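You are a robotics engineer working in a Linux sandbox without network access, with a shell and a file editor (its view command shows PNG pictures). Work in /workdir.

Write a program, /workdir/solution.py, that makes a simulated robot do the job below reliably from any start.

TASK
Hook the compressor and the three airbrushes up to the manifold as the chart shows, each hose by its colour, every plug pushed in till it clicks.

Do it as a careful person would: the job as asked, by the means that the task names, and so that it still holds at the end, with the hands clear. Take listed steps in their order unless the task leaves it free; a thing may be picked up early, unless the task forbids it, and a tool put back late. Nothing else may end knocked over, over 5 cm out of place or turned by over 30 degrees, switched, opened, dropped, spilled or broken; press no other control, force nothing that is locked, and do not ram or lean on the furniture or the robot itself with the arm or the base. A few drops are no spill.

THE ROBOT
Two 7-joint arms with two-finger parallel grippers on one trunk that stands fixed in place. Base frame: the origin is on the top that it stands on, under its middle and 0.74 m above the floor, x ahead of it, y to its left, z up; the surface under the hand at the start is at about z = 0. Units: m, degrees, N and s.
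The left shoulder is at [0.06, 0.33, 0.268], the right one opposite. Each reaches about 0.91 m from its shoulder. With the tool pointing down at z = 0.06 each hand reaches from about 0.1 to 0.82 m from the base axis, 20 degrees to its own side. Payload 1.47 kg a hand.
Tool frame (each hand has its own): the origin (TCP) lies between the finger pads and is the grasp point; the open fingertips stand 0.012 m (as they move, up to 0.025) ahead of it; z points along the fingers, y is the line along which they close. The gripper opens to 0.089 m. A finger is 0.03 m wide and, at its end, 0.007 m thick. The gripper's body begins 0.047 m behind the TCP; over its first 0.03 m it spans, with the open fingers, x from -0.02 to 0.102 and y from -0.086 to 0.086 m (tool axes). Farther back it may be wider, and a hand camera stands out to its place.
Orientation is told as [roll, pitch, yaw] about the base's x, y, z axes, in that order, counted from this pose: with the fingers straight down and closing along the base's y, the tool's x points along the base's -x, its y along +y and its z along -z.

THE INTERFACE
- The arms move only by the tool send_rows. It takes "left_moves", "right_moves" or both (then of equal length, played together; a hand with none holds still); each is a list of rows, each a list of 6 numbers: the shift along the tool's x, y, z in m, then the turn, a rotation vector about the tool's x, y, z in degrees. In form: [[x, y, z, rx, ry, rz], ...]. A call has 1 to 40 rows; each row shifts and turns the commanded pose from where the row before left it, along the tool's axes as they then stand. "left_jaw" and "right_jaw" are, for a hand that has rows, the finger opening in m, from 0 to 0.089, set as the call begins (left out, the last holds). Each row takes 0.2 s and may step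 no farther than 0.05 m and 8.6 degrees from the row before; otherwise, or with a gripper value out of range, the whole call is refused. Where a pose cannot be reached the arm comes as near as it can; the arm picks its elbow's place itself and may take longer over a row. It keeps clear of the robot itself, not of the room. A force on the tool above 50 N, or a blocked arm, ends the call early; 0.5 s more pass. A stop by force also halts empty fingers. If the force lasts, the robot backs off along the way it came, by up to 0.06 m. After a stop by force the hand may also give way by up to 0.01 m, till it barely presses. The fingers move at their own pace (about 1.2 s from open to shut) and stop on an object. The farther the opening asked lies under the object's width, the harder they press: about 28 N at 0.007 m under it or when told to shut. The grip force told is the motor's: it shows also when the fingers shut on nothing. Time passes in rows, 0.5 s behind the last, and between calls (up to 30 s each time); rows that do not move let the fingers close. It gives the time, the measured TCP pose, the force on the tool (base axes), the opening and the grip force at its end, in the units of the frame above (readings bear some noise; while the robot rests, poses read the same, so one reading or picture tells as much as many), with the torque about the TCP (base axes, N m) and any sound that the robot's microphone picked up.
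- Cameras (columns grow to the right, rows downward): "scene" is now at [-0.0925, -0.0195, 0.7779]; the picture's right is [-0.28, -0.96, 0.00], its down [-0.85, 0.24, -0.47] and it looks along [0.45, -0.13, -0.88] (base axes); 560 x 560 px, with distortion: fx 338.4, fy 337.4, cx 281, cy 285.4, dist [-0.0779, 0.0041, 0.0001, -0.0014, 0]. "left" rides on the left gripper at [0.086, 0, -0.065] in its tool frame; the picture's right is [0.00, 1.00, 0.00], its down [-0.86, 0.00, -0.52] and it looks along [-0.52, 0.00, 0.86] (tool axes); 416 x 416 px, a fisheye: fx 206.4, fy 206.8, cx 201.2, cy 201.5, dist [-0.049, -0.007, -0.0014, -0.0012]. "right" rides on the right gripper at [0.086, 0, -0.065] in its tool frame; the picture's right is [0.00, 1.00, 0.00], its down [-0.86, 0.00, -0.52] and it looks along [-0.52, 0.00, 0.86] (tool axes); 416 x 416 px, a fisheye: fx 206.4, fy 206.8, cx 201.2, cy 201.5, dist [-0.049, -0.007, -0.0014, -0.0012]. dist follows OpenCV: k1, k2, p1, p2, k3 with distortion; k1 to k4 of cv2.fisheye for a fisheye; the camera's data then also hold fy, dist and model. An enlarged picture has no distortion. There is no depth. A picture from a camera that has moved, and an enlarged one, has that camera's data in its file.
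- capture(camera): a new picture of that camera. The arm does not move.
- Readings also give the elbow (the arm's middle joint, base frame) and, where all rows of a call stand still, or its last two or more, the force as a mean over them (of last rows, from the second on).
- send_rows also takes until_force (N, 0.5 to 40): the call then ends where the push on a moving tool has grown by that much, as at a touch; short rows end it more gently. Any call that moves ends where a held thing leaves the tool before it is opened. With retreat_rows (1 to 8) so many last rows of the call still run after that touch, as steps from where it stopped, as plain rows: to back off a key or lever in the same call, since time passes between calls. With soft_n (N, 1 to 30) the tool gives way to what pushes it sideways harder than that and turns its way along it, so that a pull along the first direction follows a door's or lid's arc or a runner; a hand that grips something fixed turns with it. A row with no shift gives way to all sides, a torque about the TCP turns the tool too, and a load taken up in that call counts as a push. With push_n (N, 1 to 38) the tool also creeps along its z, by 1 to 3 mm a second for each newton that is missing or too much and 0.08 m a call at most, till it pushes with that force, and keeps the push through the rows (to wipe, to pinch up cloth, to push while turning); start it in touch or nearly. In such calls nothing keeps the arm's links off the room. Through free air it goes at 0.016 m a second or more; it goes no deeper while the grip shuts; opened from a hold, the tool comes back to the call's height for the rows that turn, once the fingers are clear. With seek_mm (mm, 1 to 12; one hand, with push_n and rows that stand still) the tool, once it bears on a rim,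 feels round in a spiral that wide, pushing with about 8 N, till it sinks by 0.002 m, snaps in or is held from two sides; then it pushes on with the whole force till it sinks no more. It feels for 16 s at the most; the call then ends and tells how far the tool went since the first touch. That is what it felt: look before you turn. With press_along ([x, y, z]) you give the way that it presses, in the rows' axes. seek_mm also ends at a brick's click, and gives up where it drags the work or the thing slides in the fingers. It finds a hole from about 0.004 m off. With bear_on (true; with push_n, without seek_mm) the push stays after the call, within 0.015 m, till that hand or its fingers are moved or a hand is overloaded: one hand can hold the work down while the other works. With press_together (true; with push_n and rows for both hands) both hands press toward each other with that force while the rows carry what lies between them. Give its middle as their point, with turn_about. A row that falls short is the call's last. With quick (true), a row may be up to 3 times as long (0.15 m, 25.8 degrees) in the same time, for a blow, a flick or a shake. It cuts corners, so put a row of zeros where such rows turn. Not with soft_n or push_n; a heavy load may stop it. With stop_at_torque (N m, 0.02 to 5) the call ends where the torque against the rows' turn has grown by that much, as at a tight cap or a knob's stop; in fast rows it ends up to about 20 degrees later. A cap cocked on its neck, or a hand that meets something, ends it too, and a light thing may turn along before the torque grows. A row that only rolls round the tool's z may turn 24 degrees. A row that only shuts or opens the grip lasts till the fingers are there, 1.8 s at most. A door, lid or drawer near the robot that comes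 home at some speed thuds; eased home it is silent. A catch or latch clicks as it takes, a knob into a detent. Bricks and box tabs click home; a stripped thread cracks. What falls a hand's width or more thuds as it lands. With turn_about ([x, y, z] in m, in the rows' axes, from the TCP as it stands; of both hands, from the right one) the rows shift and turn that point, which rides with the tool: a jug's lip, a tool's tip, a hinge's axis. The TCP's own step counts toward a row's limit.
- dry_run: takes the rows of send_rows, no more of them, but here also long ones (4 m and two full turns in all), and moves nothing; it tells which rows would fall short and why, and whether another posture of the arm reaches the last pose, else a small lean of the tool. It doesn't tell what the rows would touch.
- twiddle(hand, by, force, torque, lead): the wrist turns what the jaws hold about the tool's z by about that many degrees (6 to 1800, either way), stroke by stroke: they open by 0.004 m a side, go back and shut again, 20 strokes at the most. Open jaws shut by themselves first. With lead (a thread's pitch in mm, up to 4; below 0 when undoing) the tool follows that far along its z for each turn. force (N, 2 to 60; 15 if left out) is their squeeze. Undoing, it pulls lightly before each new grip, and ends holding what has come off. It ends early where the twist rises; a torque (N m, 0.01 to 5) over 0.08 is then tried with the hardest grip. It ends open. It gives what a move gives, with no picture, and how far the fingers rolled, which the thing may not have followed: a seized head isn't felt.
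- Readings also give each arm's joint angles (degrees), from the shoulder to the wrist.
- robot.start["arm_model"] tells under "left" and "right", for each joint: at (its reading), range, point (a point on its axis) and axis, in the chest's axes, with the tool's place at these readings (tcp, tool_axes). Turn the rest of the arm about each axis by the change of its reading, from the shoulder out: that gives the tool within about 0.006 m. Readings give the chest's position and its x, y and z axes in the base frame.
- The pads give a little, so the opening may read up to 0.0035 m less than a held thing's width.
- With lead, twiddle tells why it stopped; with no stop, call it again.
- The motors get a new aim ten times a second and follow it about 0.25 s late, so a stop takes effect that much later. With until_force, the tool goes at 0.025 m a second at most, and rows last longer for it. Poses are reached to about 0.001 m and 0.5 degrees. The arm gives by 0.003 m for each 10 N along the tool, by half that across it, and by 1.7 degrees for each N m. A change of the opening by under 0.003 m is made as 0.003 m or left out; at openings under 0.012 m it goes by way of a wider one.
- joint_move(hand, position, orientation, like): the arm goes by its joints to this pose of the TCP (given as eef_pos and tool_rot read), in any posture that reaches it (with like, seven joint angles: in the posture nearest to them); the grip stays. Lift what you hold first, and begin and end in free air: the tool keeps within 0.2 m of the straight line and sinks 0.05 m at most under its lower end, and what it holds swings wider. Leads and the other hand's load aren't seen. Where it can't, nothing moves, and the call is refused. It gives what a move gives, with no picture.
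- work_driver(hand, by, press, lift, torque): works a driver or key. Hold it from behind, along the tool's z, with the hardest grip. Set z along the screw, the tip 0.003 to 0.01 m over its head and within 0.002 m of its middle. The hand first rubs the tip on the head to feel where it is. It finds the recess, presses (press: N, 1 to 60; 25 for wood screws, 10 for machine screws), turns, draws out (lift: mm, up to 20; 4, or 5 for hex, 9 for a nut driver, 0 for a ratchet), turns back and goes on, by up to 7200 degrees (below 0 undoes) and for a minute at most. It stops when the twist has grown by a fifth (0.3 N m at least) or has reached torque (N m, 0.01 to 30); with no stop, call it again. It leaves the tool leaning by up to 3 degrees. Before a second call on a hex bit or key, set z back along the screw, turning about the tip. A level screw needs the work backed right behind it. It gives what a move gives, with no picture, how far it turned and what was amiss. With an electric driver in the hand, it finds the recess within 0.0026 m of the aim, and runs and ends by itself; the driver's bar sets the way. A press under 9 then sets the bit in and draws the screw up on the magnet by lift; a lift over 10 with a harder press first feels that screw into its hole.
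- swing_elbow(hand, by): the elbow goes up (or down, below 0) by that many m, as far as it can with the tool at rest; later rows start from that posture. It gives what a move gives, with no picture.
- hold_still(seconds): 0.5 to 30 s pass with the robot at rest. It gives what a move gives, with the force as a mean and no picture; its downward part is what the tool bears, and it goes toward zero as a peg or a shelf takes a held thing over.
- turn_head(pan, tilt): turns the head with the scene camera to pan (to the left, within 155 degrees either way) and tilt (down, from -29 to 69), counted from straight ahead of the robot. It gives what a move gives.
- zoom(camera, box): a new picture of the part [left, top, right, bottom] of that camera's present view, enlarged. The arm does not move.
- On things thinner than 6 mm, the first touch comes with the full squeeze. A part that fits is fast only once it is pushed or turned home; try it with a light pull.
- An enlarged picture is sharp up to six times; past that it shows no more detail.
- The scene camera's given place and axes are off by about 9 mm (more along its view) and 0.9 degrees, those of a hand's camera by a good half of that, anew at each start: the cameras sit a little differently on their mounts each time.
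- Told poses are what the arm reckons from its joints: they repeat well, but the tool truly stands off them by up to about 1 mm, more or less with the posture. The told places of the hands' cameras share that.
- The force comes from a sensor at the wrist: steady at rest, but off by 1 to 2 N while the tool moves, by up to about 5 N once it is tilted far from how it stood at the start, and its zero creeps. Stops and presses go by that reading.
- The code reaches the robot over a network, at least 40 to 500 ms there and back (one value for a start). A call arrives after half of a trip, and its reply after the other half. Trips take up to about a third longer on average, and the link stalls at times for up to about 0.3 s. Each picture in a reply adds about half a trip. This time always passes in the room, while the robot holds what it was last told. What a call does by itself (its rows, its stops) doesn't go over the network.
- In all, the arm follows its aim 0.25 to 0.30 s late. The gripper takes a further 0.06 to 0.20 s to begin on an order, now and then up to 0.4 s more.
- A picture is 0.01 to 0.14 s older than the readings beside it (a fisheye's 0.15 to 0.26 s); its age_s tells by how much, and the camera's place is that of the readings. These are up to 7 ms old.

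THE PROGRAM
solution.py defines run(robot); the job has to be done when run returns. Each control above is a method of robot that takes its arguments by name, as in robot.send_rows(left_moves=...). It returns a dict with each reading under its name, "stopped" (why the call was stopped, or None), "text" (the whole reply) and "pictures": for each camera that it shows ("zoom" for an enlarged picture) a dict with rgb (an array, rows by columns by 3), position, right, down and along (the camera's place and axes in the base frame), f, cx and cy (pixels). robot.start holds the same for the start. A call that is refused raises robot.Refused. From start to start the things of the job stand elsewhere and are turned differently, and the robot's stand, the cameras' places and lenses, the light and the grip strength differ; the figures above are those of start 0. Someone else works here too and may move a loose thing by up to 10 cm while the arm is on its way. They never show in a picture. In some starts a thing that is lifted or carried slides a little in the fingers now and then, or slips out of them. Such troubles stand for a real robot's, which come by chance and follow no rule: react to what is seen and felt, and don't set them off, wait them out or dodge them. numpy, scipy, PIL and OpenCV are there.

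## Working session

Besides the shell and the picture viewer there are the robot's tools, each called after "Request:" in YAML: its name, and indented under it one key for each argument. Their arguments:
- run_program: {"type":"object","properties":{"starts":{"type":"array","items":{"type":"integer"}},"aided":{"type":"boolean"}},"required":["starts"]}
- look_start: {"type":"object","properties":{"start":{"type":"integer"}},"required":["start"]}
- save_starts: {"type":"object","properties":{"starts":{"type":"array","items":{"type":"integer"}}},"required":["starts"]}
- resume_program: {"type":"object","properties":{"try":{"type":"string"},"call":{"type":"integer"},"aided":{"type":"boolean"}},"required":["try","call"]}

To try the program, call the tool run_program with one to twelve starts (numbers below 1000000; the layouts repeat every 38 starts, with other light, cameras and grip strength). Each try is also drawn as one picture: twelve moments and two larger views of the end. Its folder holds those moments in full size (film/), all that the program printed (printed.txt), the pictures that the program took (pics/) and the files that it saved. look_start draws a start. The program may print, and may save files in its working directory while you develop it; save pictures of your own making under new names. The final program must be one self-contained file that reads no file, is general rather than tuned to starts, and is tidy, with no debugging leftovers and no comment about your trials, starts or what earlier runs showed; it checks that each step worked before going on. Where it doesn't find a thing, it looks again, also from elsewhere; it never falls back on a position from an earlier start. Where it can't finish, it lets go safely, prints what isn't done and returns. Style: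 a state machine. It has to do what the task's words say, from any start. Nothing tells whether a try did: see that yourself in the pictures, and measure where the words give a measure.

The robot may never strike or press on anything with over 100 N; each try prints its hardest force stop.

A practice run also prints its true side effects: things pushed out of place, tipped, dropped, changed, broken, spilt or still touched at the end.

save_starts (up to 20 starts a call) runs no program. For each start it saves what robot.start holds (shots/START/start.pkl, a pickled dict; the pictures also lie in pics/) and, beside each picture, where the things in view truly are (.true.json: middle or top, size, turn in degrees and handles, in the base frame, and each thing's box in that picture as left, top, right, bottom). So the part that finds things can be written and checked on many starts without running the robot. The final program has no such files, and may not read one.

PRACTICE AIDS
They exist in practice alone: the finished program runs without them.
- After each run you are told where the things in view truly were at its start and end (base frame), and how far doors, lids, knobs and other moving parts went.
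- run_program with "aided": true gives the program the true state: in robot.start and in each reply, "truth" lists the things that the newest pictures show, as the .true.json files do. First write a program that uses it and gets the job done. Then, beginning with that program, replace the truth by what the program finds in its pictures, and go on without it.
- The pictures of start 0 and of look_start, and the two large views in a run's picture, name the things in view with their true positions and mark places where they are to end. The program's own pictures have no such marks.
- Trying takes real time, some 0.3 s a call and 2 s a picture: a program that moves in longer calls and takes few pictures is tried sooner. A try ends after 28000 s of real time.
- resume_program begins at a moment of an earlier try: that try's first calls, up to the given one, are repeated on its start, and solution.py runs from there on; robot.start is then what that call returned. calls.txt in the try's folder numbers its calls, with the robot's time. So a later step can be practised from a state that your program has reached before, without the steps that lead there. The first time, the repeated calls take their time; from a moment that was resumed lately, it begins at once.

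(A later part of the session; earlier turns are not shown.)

```bash
cd /workdir && ls && cat build.sh && wc -l src/*.py && cat dev/debug.py
```

```text
__pycache__
build.sh
dev
old
pics
runs
shots
solution.py
src
start0
v
#!/bin/bash
cd /workdir; cat src/[a-z]_*.py "$@" > solution.py; python3 -m py_compile solution.py
  279 src/a_geometry.py
   96 src/b_colour.py
  139 src/c_fixtures.py
  191 src/d_plugs.py
  298 src/e_robot.py
  104 src/f_bench.py
  204 src/g_fetch.py
  497 src/h_job.py
 1808 total


_print = print
def print(*a):
    line = ' '.join(map(str, a))
    open('log.txt', 'a').write(line + '\n')
    if line.startswith(('Not done', 'All plugs')): _print(line)

_call = Rig.call
def _logged(self, control, **a):
    r = _call(self, control, **a)
    if r.get('truth') is not None: self.truth = r['truth']
    if (r.get('stopped') and ('as much as was asked' not in r['stopped'] or a.get('until_force') == SNAG_FORCE)) or ('heard' in r['text'] and 'heard: snap' not in r['text']):
        print('   [%s %.0f] %s %s' % (control, r['clock'], (r.get('stopped') or '')[:110], [l for l in r['text'].splitlines() if 'heard' in l]))
    return r
Rig.call = _logged

_r = lambda v: ' '.join('%.1f' % x for x in v)
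_D = {}
def DEBUG_FIT(middle, yaw, loose, loose_share, fitted, share):
    A = level_axes(yaw); g = np.r_[middle, math.radians(yaw), 0]
    _D['guess'] = g
    _D['fit'] = 'fit %s | %s s%.2f loose %s | %s s%.2f' % (_r(A @ (fitted - g)[:3] * 1000), _r(np.degrees(fitted - g)[3:]), share, _r(A @ (loose - g)[:3] * 1000), _r(np.degrees(loose - g)[3:]), loose_share)

def DEBUG_AIM(job, view, mouth, likeness):
    A = level_axes(job.socket.yaw); guess = _D['guess']
    T = [t for t in getattr(job.rig, 'truth', []) if t['name'] == NAMES[job.socket.colour] + ' hose plug']
    tt = ''
    if T:
        t = min(T, key=lambda t: np.linalg.norm(t['centre'] - guess[:3]))
        tt = 'TRUE %s t%.0f' % (_r(A @ (t['centre'] - guess[:3]) * 1000), t['tilt'] - 90)
    print('    %s hole %s l%.2f lean %s %s %s' % (_D['fit'], _r((A @ (mouth - job.socket.mouth) * 1000)[:2]), likeness, (A @ job.lean).round(), job.arm.hand, tt))
    import pickle
    DEBUG_AIM.n = getattr(DEBUG_AIM, 'n', 0) + 1
    v = copy.copy(view); v.__dict__.pop('paint', None)
    pickle.dump(dict(view=v.__dict__, guess=guess, truth=T, socket=dict(job.socket.__dict__), hand=job.arm.hand), open('aim%02d.pkl' % DEBUG_AIM.n, 'wb'))

def DEBUG_MOVE(planner, move, length, plug, yaw):
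    _D[id(move.lay)] = (length, plug, yaw); _D['n'] = len(planner.points)

def DEBUG_FETCH(job, p):
    m = job.move
    at = '%s %.0f' % (p.place[:2].round(3), p.yaw) if p else 'unseen'
    if not m: print('  no move for', job.socket.name, at); return
    g = m.grasp; length, plug, yaw = _D[id(m.lay)]
    print('  fetch %s %s: %s %s l%.2f lean%s at %s %.0f to %s %.0f h%.2f -> %s %.0f c%.2f t%.0f' % (job.socket.name, at, g.arm.hand, 'plug' if g.part is PLUG else 'hose', length, g.lean, g.place[:2].round(3), g.yaw, m.lay.place[:2].round(3), m.lay.yaw, m.start.place[2], plug[:2].round(3), yaw, m.cost, job.rig.readings['clock']))

def DEBUG_DRIFT(arm, pose, joints):
    d = arm.joints - joints; e = np.linalg.norm(arm.pose.place - pose.place)
    if np.abs(d).max() > 10 or e > 0.004: print('    drift', arm.hand, d.round(), 'err %.3f' % e, pose.place.round(2), 't%.0f' % arm.rig.readings['clock'])

_creep = Arm.creep
def _creep_logged(self, goal):
    try: _creep(self, goal)
    except Setback:
        print('   [creep %.0f] at %s for %s force %s width %.4f' % (self.rig.readings['clock'], self.pose.place.round(3), goal.place.round(3), self.reading('force'), self.opening)); raise
Arm.creep = _creep_logged
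```

```bash
cd /workdir && cat src/h_job.py
```

```text
# ---------------------------------------------------------------- the job

NARROW_OPENING, TAIL_GRIP = 0.024, USUAL_GRIP - [0.024, 0, 0]
ENTRY_FORCE, FREE_STANDING_FORCE, LATCH_FORCE, BRACE_FORCE, TRIAL_PULL = 16.0, 18.0, 44.0, 24.0, 11.0
HEAD_POSES = ((-8, 58), (-18, 54), (4, 62))
SETBACK_LIMIT, MOVE_LIMIT, SHOVE_LIMIT = 14, 18, 2


class Job:
    """The state machine: each state is a method that returns the next one."""

    def __init__(self, robot):
        self.rig = Rig(robot)
        self.left, self.right = self.rig.arms.values()
        self.bench = self.views = self.plugs = None
        self.arm = self.socket = None
        self.grasp = self.move = self.grip = self.lean = None
        self.setbacks = self.moves = self.shoves = 0
        self.chance = np.random.default_rng(0)

    def run(self):
        state = self.calibrate
        while state:
            try:
                state = state()
            except Setback as setback:
                print(f"{state.__name__}: {setback}")
                self.setbacks += 1
                if self.socket:
                    self.socket.setbacks += 1
                    self.socket.bad_spots += [self.grasp.place] if self.grasp else []
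                state = self.recover if self.setbacks < SETBACK_LIMIT else self.give_up

    # Getting to know the bench

    def calibrate(self):
        for arm in self.left, self.right:
            arm.jaw(FINGER_OPENING)
            for ahead, across, yaw in ((0.3, 0.25, 80), (0.27, 0.35, 50), (0.25, 0.15, 100)):
                side = arm.chain.side
                arm.travel(Pose(np.array([ahead, side * across, 0.23]), side * yaw))
                if arm.calibrate():
                    break
            else:
                raise Setback(f"the {arm.hand} camera doesn't see its fingers")
            arm.park()
        return self.survey

    def survey(self):
        rig = self.rig
        rig.face(*HEAD_POSES[self.setbacks % len(HEAD_POSES)])
        ahead = (0.45, 0.35, 0.55)[self.setbacks % 3]
        tiles = [rig.look((ahead, across, 0.07), 0.16) for across in (0.14, -0.05, -0.24, -0.43)]
        seen, true = [], []
        for arm, *row in ((self.left, 4, PORT_HEIGHT, PORT_PITCH), (self.right, 3, BRUSH_HEIGHT, BRUSH_PITCH)):
            seen.append(find_row(tiles, *row))
            if seen[-1] is None:
                raise Setback(f"no row of {row[0]} sockets in sight")
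            true.append(self.measure_row(arm, seen[-1], row))
        rotation, shift = camera_correction(tiles[0].place, np.concatenate(seen), np.concatenate(true))
        rig.correction = rotation @ rig.correction[0], rotation @ rig.correction[1] + shift
        ports, brushes = true
        yaw = yaw_of(ports[0] - brushes[-1]) - 90
        handles = brush_colours(rig.look(brushes[1] + 0.04 * UP, 0.15), brushes, yaw)
        middle = (ports[-1] + brushes[0]) / 2
        chart = read_chart(rig.look(middle + 0.17 * heading(yaw) + 0.13 * UP, 0.33), middle, yaw)
        if handles is None or chart is None:
            raise Setback("the airbrushes' colours or the chart can't be made out")
        self.bench = Bench(ports, brushes, chart[0], handles, chart[1])
        rig.boxes = self.bench.boxes()
        return self.inspect

    def measure_row(self, arm, guesses, row):
        for yaw, pitch in ((15, -20), (30, -30), (5, -12)):
            arm.travel(arm.viewpoint(guesses.mean(0), 0.23, arm.chain.side * yaw, pitch))
            mouths = find_row([arm.look(guess, 0.05) for guess in guesses], *row)
            if mouths is not None:
                arm.park()
                return mouths
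        raise Setback(f"the {arm.hand} camera doesn't find the row of {row[0]} sockets")

    def locate_compressor(self):
        for body in teal_bodies(self.rig.overview())[:3]:
            found = find_compressor(self.rig.look(body - [0.05, 0, 0], 0.14))
            if found:
                self.bench.outlet = self.bench.outlet or Socket("compressor", *found, BLACK, "left", 1)
                self.bench.outlet.mouth, self.bench.outlet.yaw = found
                self.rig.boxes = self.bench.boxes()
                return
        raise Setback("the compressor isn't in sight")

    def inspect(self):
        """With both hands out of the way: what sits in the sockets, and where do the loose plugs lie?"""
        self.arm = self.socket = self.grasp = None
        self.left.park()
        self.right.park()
        self.locate_compressor()
        self.views, self.plugs = [], []
        self.add_views(self.rig.look((0.275, across, 0), 0.24) for across in (0.2, -0.15, -0.5))
        self.check_sockets()
        if all(socket.state == SEATED for socket in self.bench.sockets):
            print("All plugs have clicked in.")
            return None
        for arm in self.right, self.left:
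            if len(self.plugs) < sum(socket.state == EMPTY for socket in self.bench.sockets):
                spots = grid([0.2, 0.38], arm.chain.side * np.array([0.35, 0.5, 0.65]), [0.0])
                self.add_views(arm.look(spot, 0.1) for spot in spots if self.bench.margin(spot) > 0)
        return self.choose

    def add_views(self, views):
        """Adds pictures of the bench and the loose plugs that they show."""
        views = list(views)
        found = self.plugs + [plug for view in views for plug in find_plugs(view, self.rig.boxes)]
        self.views, self.plugs = self.views + views, []
        for plug in sorted(found, key=lambda plug: -plug.likeness):
            known = [other.place for other in self.plugs if other.colour == plug.colour]
            if self.bench.margin(plug.place) > 0 and all(math.dist(plug.place, place) > 0.03 for place in known):
                self.plugs.append(plug)

    def check_sockets(self):
        """Finds plugs that have come out. After a pop that nothing in sight accounts for, each plug has to be tried."""
        popped, self.rig.heard = "pop" in self.rig.heard, []
        for socket in self.bench.sockets:
            if socket.state != EMPTY and not any(socket.shows_plug(view) for view in self.views):
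                view = self.rig.look(socket.mouth, 0.1)
                popped = popped and socket.shows_plug(view)
                if find_hole(view, socket.mouth, socket.yaw, 0.004)[1] > HOLE_LIKENESS:
                    print(f"{socket.name}: the plug has come out")
                    socket.state, socket.has_clicked = EMPTY, False
        for socket in self.bench.sockets if popped else []:
            socket.state = min(socket.state, STARTED)
        self.rig.boxes = self.bench.boxes()

    # Choosing what to do next

    def choose(self):
        """Of the sockets that are due, serves the most pressing one."""
        waiting = [socket for socket in self.bench.sockets if socket.state != SEATED]
        for _, due in itertools.groupby(sorted(waiting, key=lambda socket: socket.turn), lambda socket: socket.turn):
            grasps = {socket: self.direct_grasp(socket) for socket in due}
            for socket in sorted(grasps, key=lambda socket: self.urgency(socket, grasps[socket])):
                self.socket, self.grasp = socket, grasps[socket]
                if socket.state == STARTED:
                    return self.regrip
                if socket is self.bench.outlet and self.shoves < SHOVE_LIMIT and self.bench.is_cramped():
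                    return self.make_room
                if (not self.grasp or socket.mishaps_at(self.grasp.place)) and self.plan_fetch():
                    return self.fetch
                if self.grasp:
                    return self.pick
        raise Setback("no plug or hose can be taken")

    def urgency(self, socket, grasp):
        """First what is begun; then the plugs that other hoses would soon shut in, from right to left."""
        if socket.state == STARTED or grasp and socket.tries:
            return 0
        plug = self.plug_for(socket)
        if plug:
            ahead, across, _ = level_axes(self.bench.yaw) @ (plug.place - self.bench.manifold)
            if socket.hand == "left" and across < 0.1 or not grasp and ahead > -0.07:
                return 1 + across
        return 2 if grasp else 3

    def direct_grasp(self, socket):
        plug = socket.state == EMPTY and self.plug_for(socket)
        grasp = plug and plug_grasp(self.takers(socket), plug.place, plug.yaw)
        return grasp if grasp and not grasp.cluttered(plug.view) else None

    def plan_fetch(self):
        """Follows the hose from the wanted plug or, where that doesn't help, from its other end."""
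        socket = self.socket
        plug, mate_plug = self.plug_for(socket), self.plug_for(self.bench.mate(socket))
        starts = [plug, None] if plug and socket.mishaps_at(plug.place) < 3 else [None]
        for start in starts if self.moves < MOVE_LIMIT else []:
            self.move = Fetch(self.rig, self.bench, socket, self.takers(socket), self.views, start, mate_plug).best()
            DEBUG_FETCH(self, start)
            if self.move:
                return True
        return False

    def takers(self, socket):
        """The hands that can bring a plug to a socket, the handier one first."""
        arm = self.rig.arms[socket.hand]
        able = [one for one in (arm, arm.other) if self.lean_at(socket, one, -STANDOFF, NARROW_OPENING) is not None]
        return able or [arm]

    def whim(self, socket):
        """Noise for a choice at a socket where things keep going wrong, so that the hand tries another way."""
        return self.chance.normal(0, 0.002 * np.clip(socket.setbacks - 1, 0, 2))

    def lean_at(self, socket, arm, depth, opening, pitches=(0,), favoured=0):
        """The lean that leaves a hand the most room while it pushes a plug home from this depth, or None."""
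        choices = []
        with self.rig.among(self.bench.boxes(without=[socket])):
            for roll, pitch in itertools.product((0, 8, -8, 15, -15, 22, -22), pitches):
                lean = np.array([roll, pitch, 0]) @ level_axes(socket.yaw)
                first, last = (socket.pose_for(at, USUAL_GRIP, lean) for at in (depth, HOME_DEPTH))
                found = [arm.posture(pose, opening=opening) for pose in (first, last, first.drawn_back(0.06))]
                if all(found) and all(arm.chain.slack(joints) > 8 for joints, _ in found):
                    room = min(0.015, *(room for _, room in found))
                    choices.append((room - 0.0002 * abs(roll - favoured) + 0.0001 * pitch + self.whim(socket), lean))
                    if choices[-1][0] >= 0.015:
                        break
        return max(choices, key=lambda choice: choice[0])[1] if choices else None

    def plug_for(self, socket):
        """The loose plug that belongs in a socket: of two, the one on its side."""
        mate = self.bench.mate(socket)
        own = [plug for plug in self.plugs if plug.colour == socket.colour][:1 + (mate.state == EMPTY)]
        side = heading(self.bench.yaw + (90 if socket.hand == "left" else -90))
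        if len(own) == 2:
            return max(own, key=lambda plug: plug.place @ side)
        return next((plug for plug in own if mate.state != EMPTY or heading(plug.yaw) @ side > 0), None)

    def make_room(self):
        """Eases the compressor's front a finger's width away from the manifold, by its socket."""
        socket, arm, self.grasp = self.socket, self.left, None
        self.shoves += 1
        arm.jaw(0.034)
        with self.rig.among(self.bench.boxes(without=[socket, "compressor"])):
            poses = [socket.pose_for(PINCH_TO_TIP, USUAL_GRIP, roll * socket.way) for roll in (-8, -22, -35)]
            astride = max(poses, key=lambda pose: min(0.01, (arm.posture(pose) or (0, 0))[1]))
            arm.travel(astride)
        arm.feel(astride.shifted(0.032 * heading(socket.yaw + 90)), 25)
        arm.feel(arm.pose.shifted(0.003 * heading(socket.yaw - 90)), 25)
        arm.withdraw()
        return self.inspect

    # Taking hold

    def approach(self):
        """Hovers over a plug or hose, looks where it lies now, and gives the grasp that fits that."""
        grasp, colour = self.grasp, self.socket.colour
        self.arm = arm = grasp.arm
        arm.jaw(grasp.part.opening)
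        arm.travel(grasp.pose.drawn_back(LOOK_RISE))
        view = arm.look(grasp.place, 0.07)
        if grasp.part is PLUG:
            before = self.plug_for(self.socket)
            spots = [(plug.place - GRASP_BEHIND * heading(plug.yaw), plug.yaw)
                     for plug in find_plugs(view, self.rig.boxes) if plug.colour == colour
                     and math.dist(plug.place, before.place) < 0.03 and abs(wrap(plug.yaw - before.yaw)) < 45]
        else:
            found = (find_hose(view, colour, grasp.place + along * heading(grasp.yaw), grasp.yaw, 0.02)
                     for along in sorted(span(0.036, 0.012), key=abs))
            spots = [(place, yaw) for place, yaw, likeness in found if likeness > 0.5]
        if not spots:
            raise Setback(f"the {NAMES[colour]} hose isn't where it lay")
        for place, yaw in spots:
            fitting = grasp._replace(place=place, yaw=grasp.yaw + wrap(2 * (yaw - grasp.yaw)) / 2)
            if not fitting.cluttered(view) and arm.posture(fitting.pose):
                return fitting
        raise Setback("there is no room for the fingers")

    def close_on(self, grasp):
        """Goes down around what lies on the bench and shuts the fingers on it."""
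        arm, pose, (least, most) = self.arm, grasp.pose, grasp.part.widths
        self.grasp = grasp
        arm.creep(pose.drawn_back(0.05))
        arm.feel(pose)
        if arm.pose.place[2] > pose.place[2] + 0.0025:
            raise Setback("the fingers don't get down to the bench %.4f" % (arm.pose.place[2] - pose.place[2]))
        arm.jaw(0)
        if not least < arm.opening < most:
            width = arm.opening
            arm.jaw(grasp.part.opening)
            raise Setback(f"the fingers didn't close on what they should {width}")

    def fetch(self):
        """Moves the hose's end to where its plug can be taken."""
        self.moves += 1
        self.grasp = self.move.grasp
        self.close_on(self.approach())
        arm, path = self.arm, self.move.path(self.grasp.pose)
        arm.follow([path, path[1:], path[2:]])
        if not arm.holds:
            raise Setback("the hose has slipped from the fingers")
        arm.feel(self.move.lay.shifted(0.004 * UP))
        arm.withdraw()
        self.socket.moves += 1
        return self.inspect

    def pick(self):
        self.lean = self.lean_at(self.socket, self.grasp.arm, -STANDOFF, PLUG.widths[1])
        if self.lean is None:
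            raise Setback(f"the {self.grasp.arm.hand} hand has no room at the socket")
        self.close_on(self.approach())
        pose = self.grasp.pose.at_height(self.arm.pose.place[2])
        self.grip = pose.axes.T @ (self.grasp.place - pose.place)
        return self.carry

    # Plugging in

    def pose_for(self, depth, offset=0.0):
        return self.socket.pose_for(depth, self.grip, self.lean).shifted(offset)

    def depth(self):
        return (self.arm.pose.place - self.pose_for(0).place) @ self.socket.way

    def check_hold(self, part=PLUG):
        if self.arm.opening < 0.85 * part.widths[0]:
            raise Setback("the plug isn't between the fingers")

    def carry(self):
        self.arm.travel(self.pose_for(-1.5 * STANDOFF).drawn_up(CARRY_HEIGHT))
        self.check_hold()
        self.arm.follow([[self.pose_for(-STANDOFF)]])
        return self.aim

    def aim(self):
        """Sees where the hole is and how the plug sits in the fingers; leans the hand till the plug is level."""
        arm, socket = self.arm, self.socket
        for leans_left in (2, 1, 0):
            arm.settle()
            self.check_hold()
            view = arm.look(socket.mouth - 0.04 * socket.way, 0.045)
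            place, axes = view.tool
            mouth, likeness = find_hole(view, socket.mouth, socket.yaw, 0.008)
            seen = fit_held_plug(view, socket.colour, place + axes @ self.grip + GRASP_BEHIND * socket.way, socket.yaw)
            DEBUG_AIM(self, view, mouth, likeness)
            if likeness < HOLE_LIKENESS or not seen:
                raise Setback("the socket isn't where it was" if seen else "the plug can't be made out")
            socket.mouth, (tip, axis) = mouth, seen
            pitch = math.degrees(math.asin(axis[2]))
            grip, lean = axes.T @ (tip - PINCH_TO_TIP * axis - place), self.lean + pitch * heading(socket.yaw + 90)
            with self.rig.among(self.bench.boxes(without=[socket])):
                can_lean = leans_left and all(arm.posture(socket.pose_for(at, grip, lean)) for at in (-STANDOFF, HOME_DEPTH))
            if abs(pitch) < ASKEW or not can_lean:
                break
            self.grip, self.lean = grip, lean
            arm.creep(self.pose_for(-STANDOFF))
        self.grip = axes.T @ (tip - PINCH_TO_TIP * socket.way - place)
        arm.nudge(self.pose_for(-0.012).place - place)
        return self.insert

    def press(self, limit):
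        """Pushes the plug along the socket, or pulls it, easing sideways loads; till it snaps or the force is reached."""
        arm, way, start = self.arm, self.socket.way, self.depth()
        log = []
        for _ in range(14):
            missing = limit + arm.load @ way
            if "snap" in self.rig.heard or np.sign(limit) * missing < 1.5:
                break
            if not start - 0.003 < self.depth() < HOME_DEPTH + 0.005:
                break
            ease = 0.5 * (arm.load - (arm.load @ way) * way) if self.depth() > 0.003 else 0
            arm.nudge((np.clip(missing, -4, 9) * way + ease) / ARM_STIFFNESS)
            log.append("%.1f/%.0f,%.0f,%.0f" % (self.depth() * 1000, *(level_axes(self.socket.yaw) @ -arm.load)))
        print("    push", *log, self.rig.heard, "grip %.1f %.1f" % (arm.reading("grasp_force"), arm.opening * 1000))
        return "snap" in self.rig.heard

    def is_fast(self):
        """Tries the plug with a light pull."""
        self.arm.relax()
        depth = self.depth()
        self.press(-TRIAL_PULL)
        self.arm.relax()
        return self.depth() > depth - 0.0015

    def insert(self):
        arm, socket = self.arm, self.socket
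        socket.state = STARTED
        ring = [0.0035 * (math.cos(a) * UP + math.sin(a) * heading(socket.yaw + 90)) for a in np.arange(6) * math.pi / 3]
        for offset in [0.0] + ring:
            for depth in -0.004, 0.002:
                arm.nudge(self.pose_for(depth, offset).place - arm.aim.place)
            if self.press(ENTRY_FORCE) or self.depth() > 0.006:
                break
            arm.relax()
            arm.nudge(-0.004 * socket.way)
        else:
            arm.creep(self.pose_for(-STANDOFF))
            socket.state = EMPTY
            raise Setback("the plug doesn't find the hole")
        loose = socket is self.bench.outlet
        if self.press(FREE_STANDING_FORCE if loose else DEBUG_LATCH or LATCH_FORCE):
            return self.finish
        socket.is_stiff = not loose
        return self.release

    def regrip(self):
        """Takes a plug that sits in its socket but may not be home; at the compressor, with the right hand.

        A plug that is so stiff that the fingers slide on it is taken by its tapering tail.
        """
        socket = self.socket
        loose = socket is self.bench.outlet
        self.arm = arm = self.right if loose else self.rig.arms[socket.hand]
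        self.grip = TAIL_GRIP if socket.is_stiff else USUAL_GRIP
        depth = STARTED_DEPTH + 0.003 * socket.has_clicked
        for opening in FINGER_OPENING, NARROW_OPENING:
            self.lean = self.lean_at(socket, arm, depth + self.grip[0], opening, (0, -10, -20), 15 * loose)
            if self.lean is not None:
                break
        else:
            raise Setback(f"the {arm.hand} hand can't reach the plug")
        arm.jaw(opening)
        with self.rig.among(self.bench.boxes(without=[socket])):
            print("  regrip", socket.name, socket.is_stiff, self.lean.round(0), opening, arm.posture(self.pose_for(depth))[1])
            arm.travel(self.pose_for(depth))
        arm.settle()
        arm.jaw(0)
        if not arm.holds:
            socket.state = EMPTY
        self.check_hold(HOSE if socket.is_stiff else PLUG)
        arm.relax()
        if socket.has_clicked and self.is_fast():
            return self.finish
        return self.brace if loose else self.press_home

    def brace(self):
        """The left hand holds the compressor down, clear of its knob, so that the push doesn't shove it away."""
        socket, arm = self.socket, self.left
        arm.jaw(0)
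        choices = []
        with self.rig.among(self.bench.boxes(without=[socket, "compressor"])):
            for slant, along, toward, spin in itertools.product((30, 42), (0.06, 0.085), (-90, -120), (135, 180, 225)):
                spot = socket.mouth + np.array([along, 0.037, 0.055]) @ level_axes(socket.yaw)
                top = Pose(spot, toward + spin, slant * heading(toward - 90)).drawn_back(tip_reach(0))
                hover = top.shifted(0.04 * UP)
                found = [arm.posture(pose) for pose in (top, hover, hover.drawn_aside(0.1))]
                if all(found) and arm.chain.slack(found[0][0]) > 8:
                    room = min(0.025, *(room for _, room in found))
                    choices.append((room - 0.0006 * slant + self.whim(socket), top, hover))
            if not choices:
                raise Setback("the left hand can't reach the compressor's top")
            _, top, hover = max(choices, key=lambda choice: choice[0])
            print("  hold", top.yaw, top.lean.round(), arm.posture(top)[1])
            arm.travel(hover.drawn_aside(0.1))
            arm.follow([[hover]])
        if arm.feel(top.shifted(-0.015 * UP), 5):
            raise Setback("the left hand doesn't meet the compressor's top")
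        arm.act("send_rows", push_n=BRACE_FORCE, bear_on=True, press_along=(top.axes.T @ -UP).tolist(),
                **arm.moves([np.zeros(6)] * 6))
        return self.press_home

    def press_home(self):
        """A plug that doesn't click even when pushed by its tail is drawn out again."""
        arm, socket = self.arm, self.socket
        if self.press(LATCH_FORCE) or self.is_fast():
            return self.finish
        if socket.is_stiff and arm.feel(self.pose_for(-STANDOFF), TRIAL_PULL):
            socket.state, socket.has_clicked = EMPTY, False
            self.grasp = Grasp(arm, PLUG, (socket.mouth - 0.12 * socket.way) * [1, 1, 0], socket.yaw)
        socket.is_stiff = not socket.is_stiff
        raise Setback("the plug doesn't click")

    def finish(self):
        socket = self.socket
        socket.state, socket.has_clicked, socket.is_stiff = SEATED, True, False
        print(f"{socket.name}: the {NAMES[socket.colour]} plug is in")
        return self.release

    def release(self):
        self.arm.relax()
        print("    relaxed", self.arm.load.round())
        self.unbrace()
        self.arm.withdraw()
        return self.inspect

    def unbrace(self):
        if self.arm is self.right and self.left.shut:
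            self.left.feel(self.left.pose.shifted(0.025 * UP), 35)
            self.left.feel(self.left.pose.drawn_aside(0.1).shifted(0.015 * UP))
            self.left.withdraw()
            self.left.park()

    # Trouble

    def recover(self):
        """Lays down what is held and takes the hands up."""
        with contextlib.suppress(Setback):
            self.unbrace()
        arm, self.arm = self.arm, None
        if arm and arm.holds and self.socket.state == EMPTY:
            with contextlib.suppress(Setback):
                if arm.pose.place[2] > 0.05:
                    arm.travel(self.grasp.pose.drawn_back(0.04))
            arm.feel(arm.pose.at_height(self.grasp.pose.place[2] + 0.003))
        self.socket = None
        for arm in self.left, self.right:
            if arm.shut or arm.pose.place[2] < FREE_HEIGHT - 0.005:
                arm.withdraw()
        return self.inspect if self.bench else self.calibrate

    def give_up(self):
        for step in self.recover, self.recover, self.left.park, self.right.park:
            with contextlib.suppress(Setback):
                step()
        sockets = [socket.name for socket in self.bench.sockets if socket.state != SEATED] if self.bench else ["any socket"]
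        print("Not done: no plug has clicked into", ", ".join(sockets))


def run(robot):
    Job(robot).run()
```

```bash
cd /workdir && cat src/e_robot.py
```

```text
# ---------------------------------------------------------------- the robot

ARM_STIFFNESS = 1550.0
LOOK_RISE, CARRY_HEIGHT, FREE_HEIGHT = 0.09, 0.15, 0.19
TOUCH_FORCE, SNAG_FORCE = 8.0, 10.0
TRUNK = Box((0, 0), 0, (-0.1, 0.06), (-0.04, 0.04), (0, 0.9))
PARKS = {"left": Pose(np.array([0.29, 0.35, 0.31]), 80.0), "right": Pose(np.array([0.33, -0.52, 0.29]), -90.0)}


class Setback(Exception):
    """A step didn't work out."""


class Refusal(Setback):
    """The robot didn't take an order."""


class Rig:
    """The robot with its newest readings, what it has heard and the boxes that it keeps clear of."""

    def __init__(self, robot):
        self.robot = robot
        self.readings = dict(robot.start)
        self.heard = []
        self.boxes = [TRUNK, Box((0, 0), 0, (-1, 2), (0.53, 2), (0, 2))]
        self.scene = View(robot.start["pictures"]["scene"])
        self.correction = (np.eye(3), np.zeros(3))
        self.arms = {hand: Arm(self, hand) for hand in HANDS}

    def call(self, control, **arguments):
        try:
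            reply = getattr(self.robot, control)(**arguments)
        except self.robot.Refused as refusal:
            raise Refusal(f"{control} was refused: {refusal}") from None
        self.readings.update(reply)
        sounds = " ".join(line for line in reply["text"].splitlines() if line.startswith("heard"))
        self.heard += [sound for sound in ("snap", "pop") if sound in sounds]
        return reply

    @contextlib.contextmanager
    def among(self, boxes):
        """Keeps clear of other boxes for a while."""
        usual, self.boxes = self.boxes, boxes
        try:
            yield
        finally:
            self.boxes = usual

    def zoom(self, camera, view, point, reach):
        """An enlarged picture of what lies within reach of a point."""
        size = len(view.rgb)
        half = int(np.clip(reach * view.scale(point), size / 12, size / 2))
        column, row = np.clip(view.project(point), half, size - half).astype(int).tolist()
        box = [column - half, row - half, column + half, row + half]
        return View(self.call("zoom", camera=camera, box=box)["pictures"]["zoom"])

    def face(self, pan, tilt):
        """Turns the head; the scene camera's correction turns with it."""
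        self.call("turn_head", pan=pan, tilt=tilt)
        before, self.scene = self.scene, View(self.call("capture", camera="scene")["pictures"]["scene"])
        carry = self.scene.axes @ before.axes.T
        rotation, shift = self.correction
        offset = carry @ (rotation @ before.place + shift - before.place)
        rotation = carry @ rotation @ carry.T
        self.correction = rotation, self.scene.place + offset - rotation @ self.scene.place

    def look(self, point, reach):
        return self.zoom("scene", self.scene.moved(*self.correction), np.array(point), reach).moved(*self.correction)

    def overview(self):
        return View(self.call("capture", camera="scene")["pictures"]["scene"]).moved(*self.correction)


class Arm:
    """One arm with its gripper and camera."""

    def __init__(self, rig, hand):
        self.rig, self.hand = rig, hand
        self.chain = Chain(rig.readings["arm_model"][hand], np.array(rig.readings["chest position"]))
        self.camera = View(rig.readings["pictures"][hand])
        self.camera.place, self.camera.axes = CAMERA_PLACE, CAMERA_AXES
        self.shut = False
        self.aim = self.rest = None
        self.correction = (np.eye(3), np.zeros(3))

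    def reading(self, name):
        return np.array(self.rig.readings[f"{self.hand}_{name}"], float)

    @property
    def other(self):
        return next(arm for arm in self.rig.arms.values() if arm is not self)

    @property
    def joints(self):
        return self.reading("joint angles")

    @property
    def opening(self):
        return float(self.reading("width"))

    @property
    def load(self):
        return self.reading("force") - self.rest

    @property
    def holds(self):
        return self.shut and self.opening > 0.002

    @property
    def pose(self):
        place, axes = self.reading("eef_pos"), tool_axes(*self.reading("tool_rot"))
        lean = np.cross(-UP, axes[:, 2])
        lean *= math.acos(np.clip(-axes[2, 2], -1, 1)) / max(np.linalg.norm(lean), 1e-9)
        about = self.chain.side * (self.joints[6] + 180 - self.joints[0] - self.joints[2])
        return Pose(place, wrap(yaw_of(turn(-lean) @ -axes[:, 0]), about), np.degrees(lean))

    def natural_yaw(self, yaw):
        """The same heading, counted so that this arm's last joint can get there."""
        return wrap(yaw, self.chain.side * 135)

    # Planning

    def balls(self):
        pose = self.pose
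        return np.r_[self.chain.foot, self.chain.balls(self.joints), gripper_balls(pose.place, pose.axes, self.opening)]

    def room(self, balls, others):
        return min(least_gap(self.rig.boxes, balls), gap_between(balls, others))

    def posture(self, pose, near=None, opening=None):
        """The easiest joint angles that reach a pose and the room that they leave, or None."""
        others, hand = self.other.balls(), gripper_balls(pose.place, pose.axes, opening or self.opening)
        hand_room = self.room(hand, np.r_[others, self.chain.foot])
        choices = []
        for swing, joints in self.chain.postures(pose.place, pose.yaw, pose.axes) if hand_room > 0 else []:
            slack, room = self.chain.slack(joints), self.room(self.chain.balls(joints), others)
            if slack > 4 and room > 0:
                cost = swing + 4 * max(0, 20 - slack) + 1500 * max(0, 0.05 - room)
                cost += 0 if near is None else 0.5 * np.abs(joints - near)[:6].max()
                choices.append((cost, joints, min(room, hand_room)))
        return min(choices, key=lambda choice: choice[0])[1:] if choices else None

    def reaches(self, grasp):
        """Whether the hand can come down to a pose along its fingers."""
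        return all(self.posture(grasp.drawn_back(by)) for by in (0.0, LOOK_RISE))

    def plan(self, poses, start=None):
        """Short hops along the straight lines through these poses, each with its posture; or None."""
        start, joints, hops = (start, self.posture(start)[0], []) if start else (self.pose, self.joints, [])
        for goal in poses:
            count = max(np.linalg.norm(goal.place - start.place) / 0.17, abs(goal.yaw - start.yaw) / 50,
                        np.linalg.norm(goal.lean - start.lean) / 25)
            for share in np.linspace(0, 1, math.ceil(count) + 1)[1:] if count > 0.02 else []:
                pose = start.toward(goal, share)
                found = self.posture(pose, joints)
                if found is None or not self.passes(joints, found[0]):
                    return None
                joints = found[0]
                hops.append((pose, joints))
            start = goal
        return hops

    def passes(self, start, end):
        """Whether the arm keeps clear between two postures, or at least gets no closer than it was."""
        others, rooms = self.other.balls(), []
        for joints in np.linspace(start, end, 6)[:-1]:
            hand = gripper_balls(*self.chain.frames(joints)[2:], self.opening)
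            rooms.append(self.room(np.r_[self.chain.balls(joints), hand], others))
        return min(rooms) >= min(rooms[0] - 0.002, 0)

    # Moving

    def travel(self, goal):
        """Goes to a pose by way of the air above the hoses: straight if it can, else over the bench's open middle."""
        height = CARRY_HEIGHT if self.holds else FREE_HEIGHT
        start, end = self.pose.drawn_up(height), goal.drawn_up(height)
        top = max(start.place[2], end.place[2])
        detours = [[], [start.at_height(top), end.at_height(top)]]
        for rise, ahead in itertools.product((0.0, 0.08), (0.3, 0.25, 0.36)):
            bends = [pose._replace(place=np.array([ahead, pose.place[1], top + rise])) for pose in (start, end)]
            detours += [[bends[0].toward(bends[1], 0.5)], bends]
        leaving, arriving = (self.highest_over(pose, height) for pose in (self.pose, goal))
        self.follow([leaving, *detour, arriving, goal] for detour in detours)

    def highest_over(self, pose, height):
        """The pose drawn back along the fingers to this height, or as near to it as the arm gets."""
        overs = (pose.drawn_up(z) for z in np.arange(height, pose.place[2], -0.02))
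        return next((over for over in overs if self.posture(over) and self.posture(over.drawn_back(0.01))), pose)

    def follow(self, routes):
        """Takes the first route that is open. Low over the bench, or with a load, the hand feels its way."""
        for hops in map(self.plan, routes):
            if hops is not None:
                with contextlib.suppress(Refusal):
                    for pose, joints in hops:
                        wary = self.holds or min(self.pose.place[2], pose.place[2]) < FREE_HEIGHT - 0.005
                        if wary:
                            self.creep(pose)
                            DEBUG_DRIFT(self, pose, joints)
                        if not wary or pose.place[2] > CARRY_HEIGHT - 0.01 and np.abs(self.joints - joints).max() > 15:
                            self.act("joint_move", hand=self.hand, position=pose.place.tolist(),
                                     orientation=tool_angles(pose.axes).tolist(), like=joints.tolist())
                    return
        raise Setback(f"the {self.hand} arm finds no way")

    def act(self, control, **arguments):
        stopped = self.rig.call(control, **arguments)["stopped"]
        if stopped:
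            raise Setback(f"the {self.hand} arm was stopped: {stopped}")

    def rows_to(self, goal):
        start = self.pose
        twist = Rotation.from_matrix(start.axes.T @ goal.axes).as_rotvec()
        count = math.ceil(np.clip(max(math.dist(goal.place, start.place) / 0.005, np.linalg.norm(twist) / 0.1), 1, 40))
        return [np.r_[(start.axes @ turn(twist * i / count)).T @ (goal.place - start.place), np.degrees(twist)] / count
                for i in range(count)]

    def moves(self, rows):
        return {f"{self.hand}_moves": np.array(rows, float).tolist()}

    def feel(self, goal, force=TOUCH_FORCE):
        """Goes slowly toward a pose; tells whether it got there without a touch."""
        return not self.rig.call("send_rows", until_force=force, **self.moves(self.rows_to(goal)))["stopped"]

    def creep(self, goal):
        """Goes slowly to a pose; at a touch or a tug it backs off a little."""
        start = self.pose
        if not self.feel(goal, SNAG_FORCE):
            self.feel(self.pose.toward(start, 0.015 / max(math.dist(self.pose.place, start.place), 0.015)))
            raise Setback(f"the {self.hand} hand was held up on its way, or lost its load")
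        if math.dist(self.pose.place, goal.place) > 0.008:
            raise Setback(f"the {self.hand} arm falls short")

    def settle(self):
        """Notes where the free hand rests and what its force sensor reads there."""
        self.act("send_rows", **self.moves([np.zeros(6)] * 2))
        self.aim, self.rest = self.pose, self.reading("force")

    def nudge(self, shift):
        """Shifts the aim of a hand that has settled, whatever holds the tool back."""
        count = math.ceil(np.linalg.norm(shift) / 0.004) or 1
        self.aim = self.aim.shifted(shift)
        self.act("send_rows", **self.moves([np.r_[self.aim.axes.T @ shift / count, 0, 0, 0]] * count + [np.zeros(6)]))

    def relax(self):
        """Takes the load off by drawing the aim back to the tool. The arm sags under a push, so that isn't straight back."""
        for share in (0.7, 1.0):
            if np.linalg.norm(self.load) > 4:
                self.nudge(share * (self.pose.place - self.aim.place))

    def jaw(self, opening):
        self.shut = opening == 0
        self.act("send_rows", **self.moves([np.zeros(6)]), **{f"{self.hand}_jaw": opening})

    def withdraw(self):
        """Lets go and draws the hand up. If a hose has caught on it, it gives way to the pull and tries again."""
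        if self.holds:
            self.jaw(max(self.opening + 0.006, 0.017))
        self.feel(self.pose.drawn_back(0.06), SNAG_FORCE)
        for _ in range(5):
            heights = [z for z in (0.28, 0.24) if self.posture(self.pose.at_height(z))] + [FREE_HEIGHT]
            if self.feel(self.pose.at_height(heights[0]), SNAG_FORCE):
                self.jaw(FINGER_OPENING)
                return
            self.feel(self.pose.shifted(0.03 * unit(self.reading("force") - [3, 0, 0])), 2 * SNAG_FORCE)
        raise Setback(f"the {self.hand} hand is caught")

    def park(self):
        if np.linalg.norm(self.pose.place - PARKS[self.hand].place) > 0.01:
            self.travel(PARKS[self.hand])

    # Looking

    def look(self, point, reach):
        """An enlarged picture around a point. The view also holds the tool's place and axes at that time."""
        pose = self.pose
        view = self.rig.zoom(self.hand, self.camera.moved(*self.correction).moved(pose.axes, pose.place), point, reach)
        turned = Rotation.from_matrix(view.axes @ CAMERA_AXES.T).as_matrix()
        place = view.place - turned @ CAMERA_PLACE
        view = view.moved(turned.T, -turned.T @ place).moved(*self.correction).moved(turned, place)
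        view.tool = place, turned
        return view

    def viewpoint(self, point, distance, yaw, pitch):
        """The pose from which the camera sees a point just past the fingertips."""
        pose = Pose(np.zeros(3), yaw, pitch * heading(yaw + 90))
        return pose.shifted(point - pose.axes @ (CAMERA_PLACE + distance * unit([-0.45, 0, 0.89])))

    def calibrate(self):
        """Finds how the camera truly sits from where it sees the fingers; tells whether they were seen well."""
        self.correction = (np.eye(3), np.zeros(3))
        pose = self.pose
        view = self.look(pose.place + 0.008 * pose.axes[:, 2], 0.032)
        place, axes = view.tool
        *self.correction, share = fit_fingers(view.moved(axes.T, -axes.T @ place), self.opening)
        return share > 0.7
```

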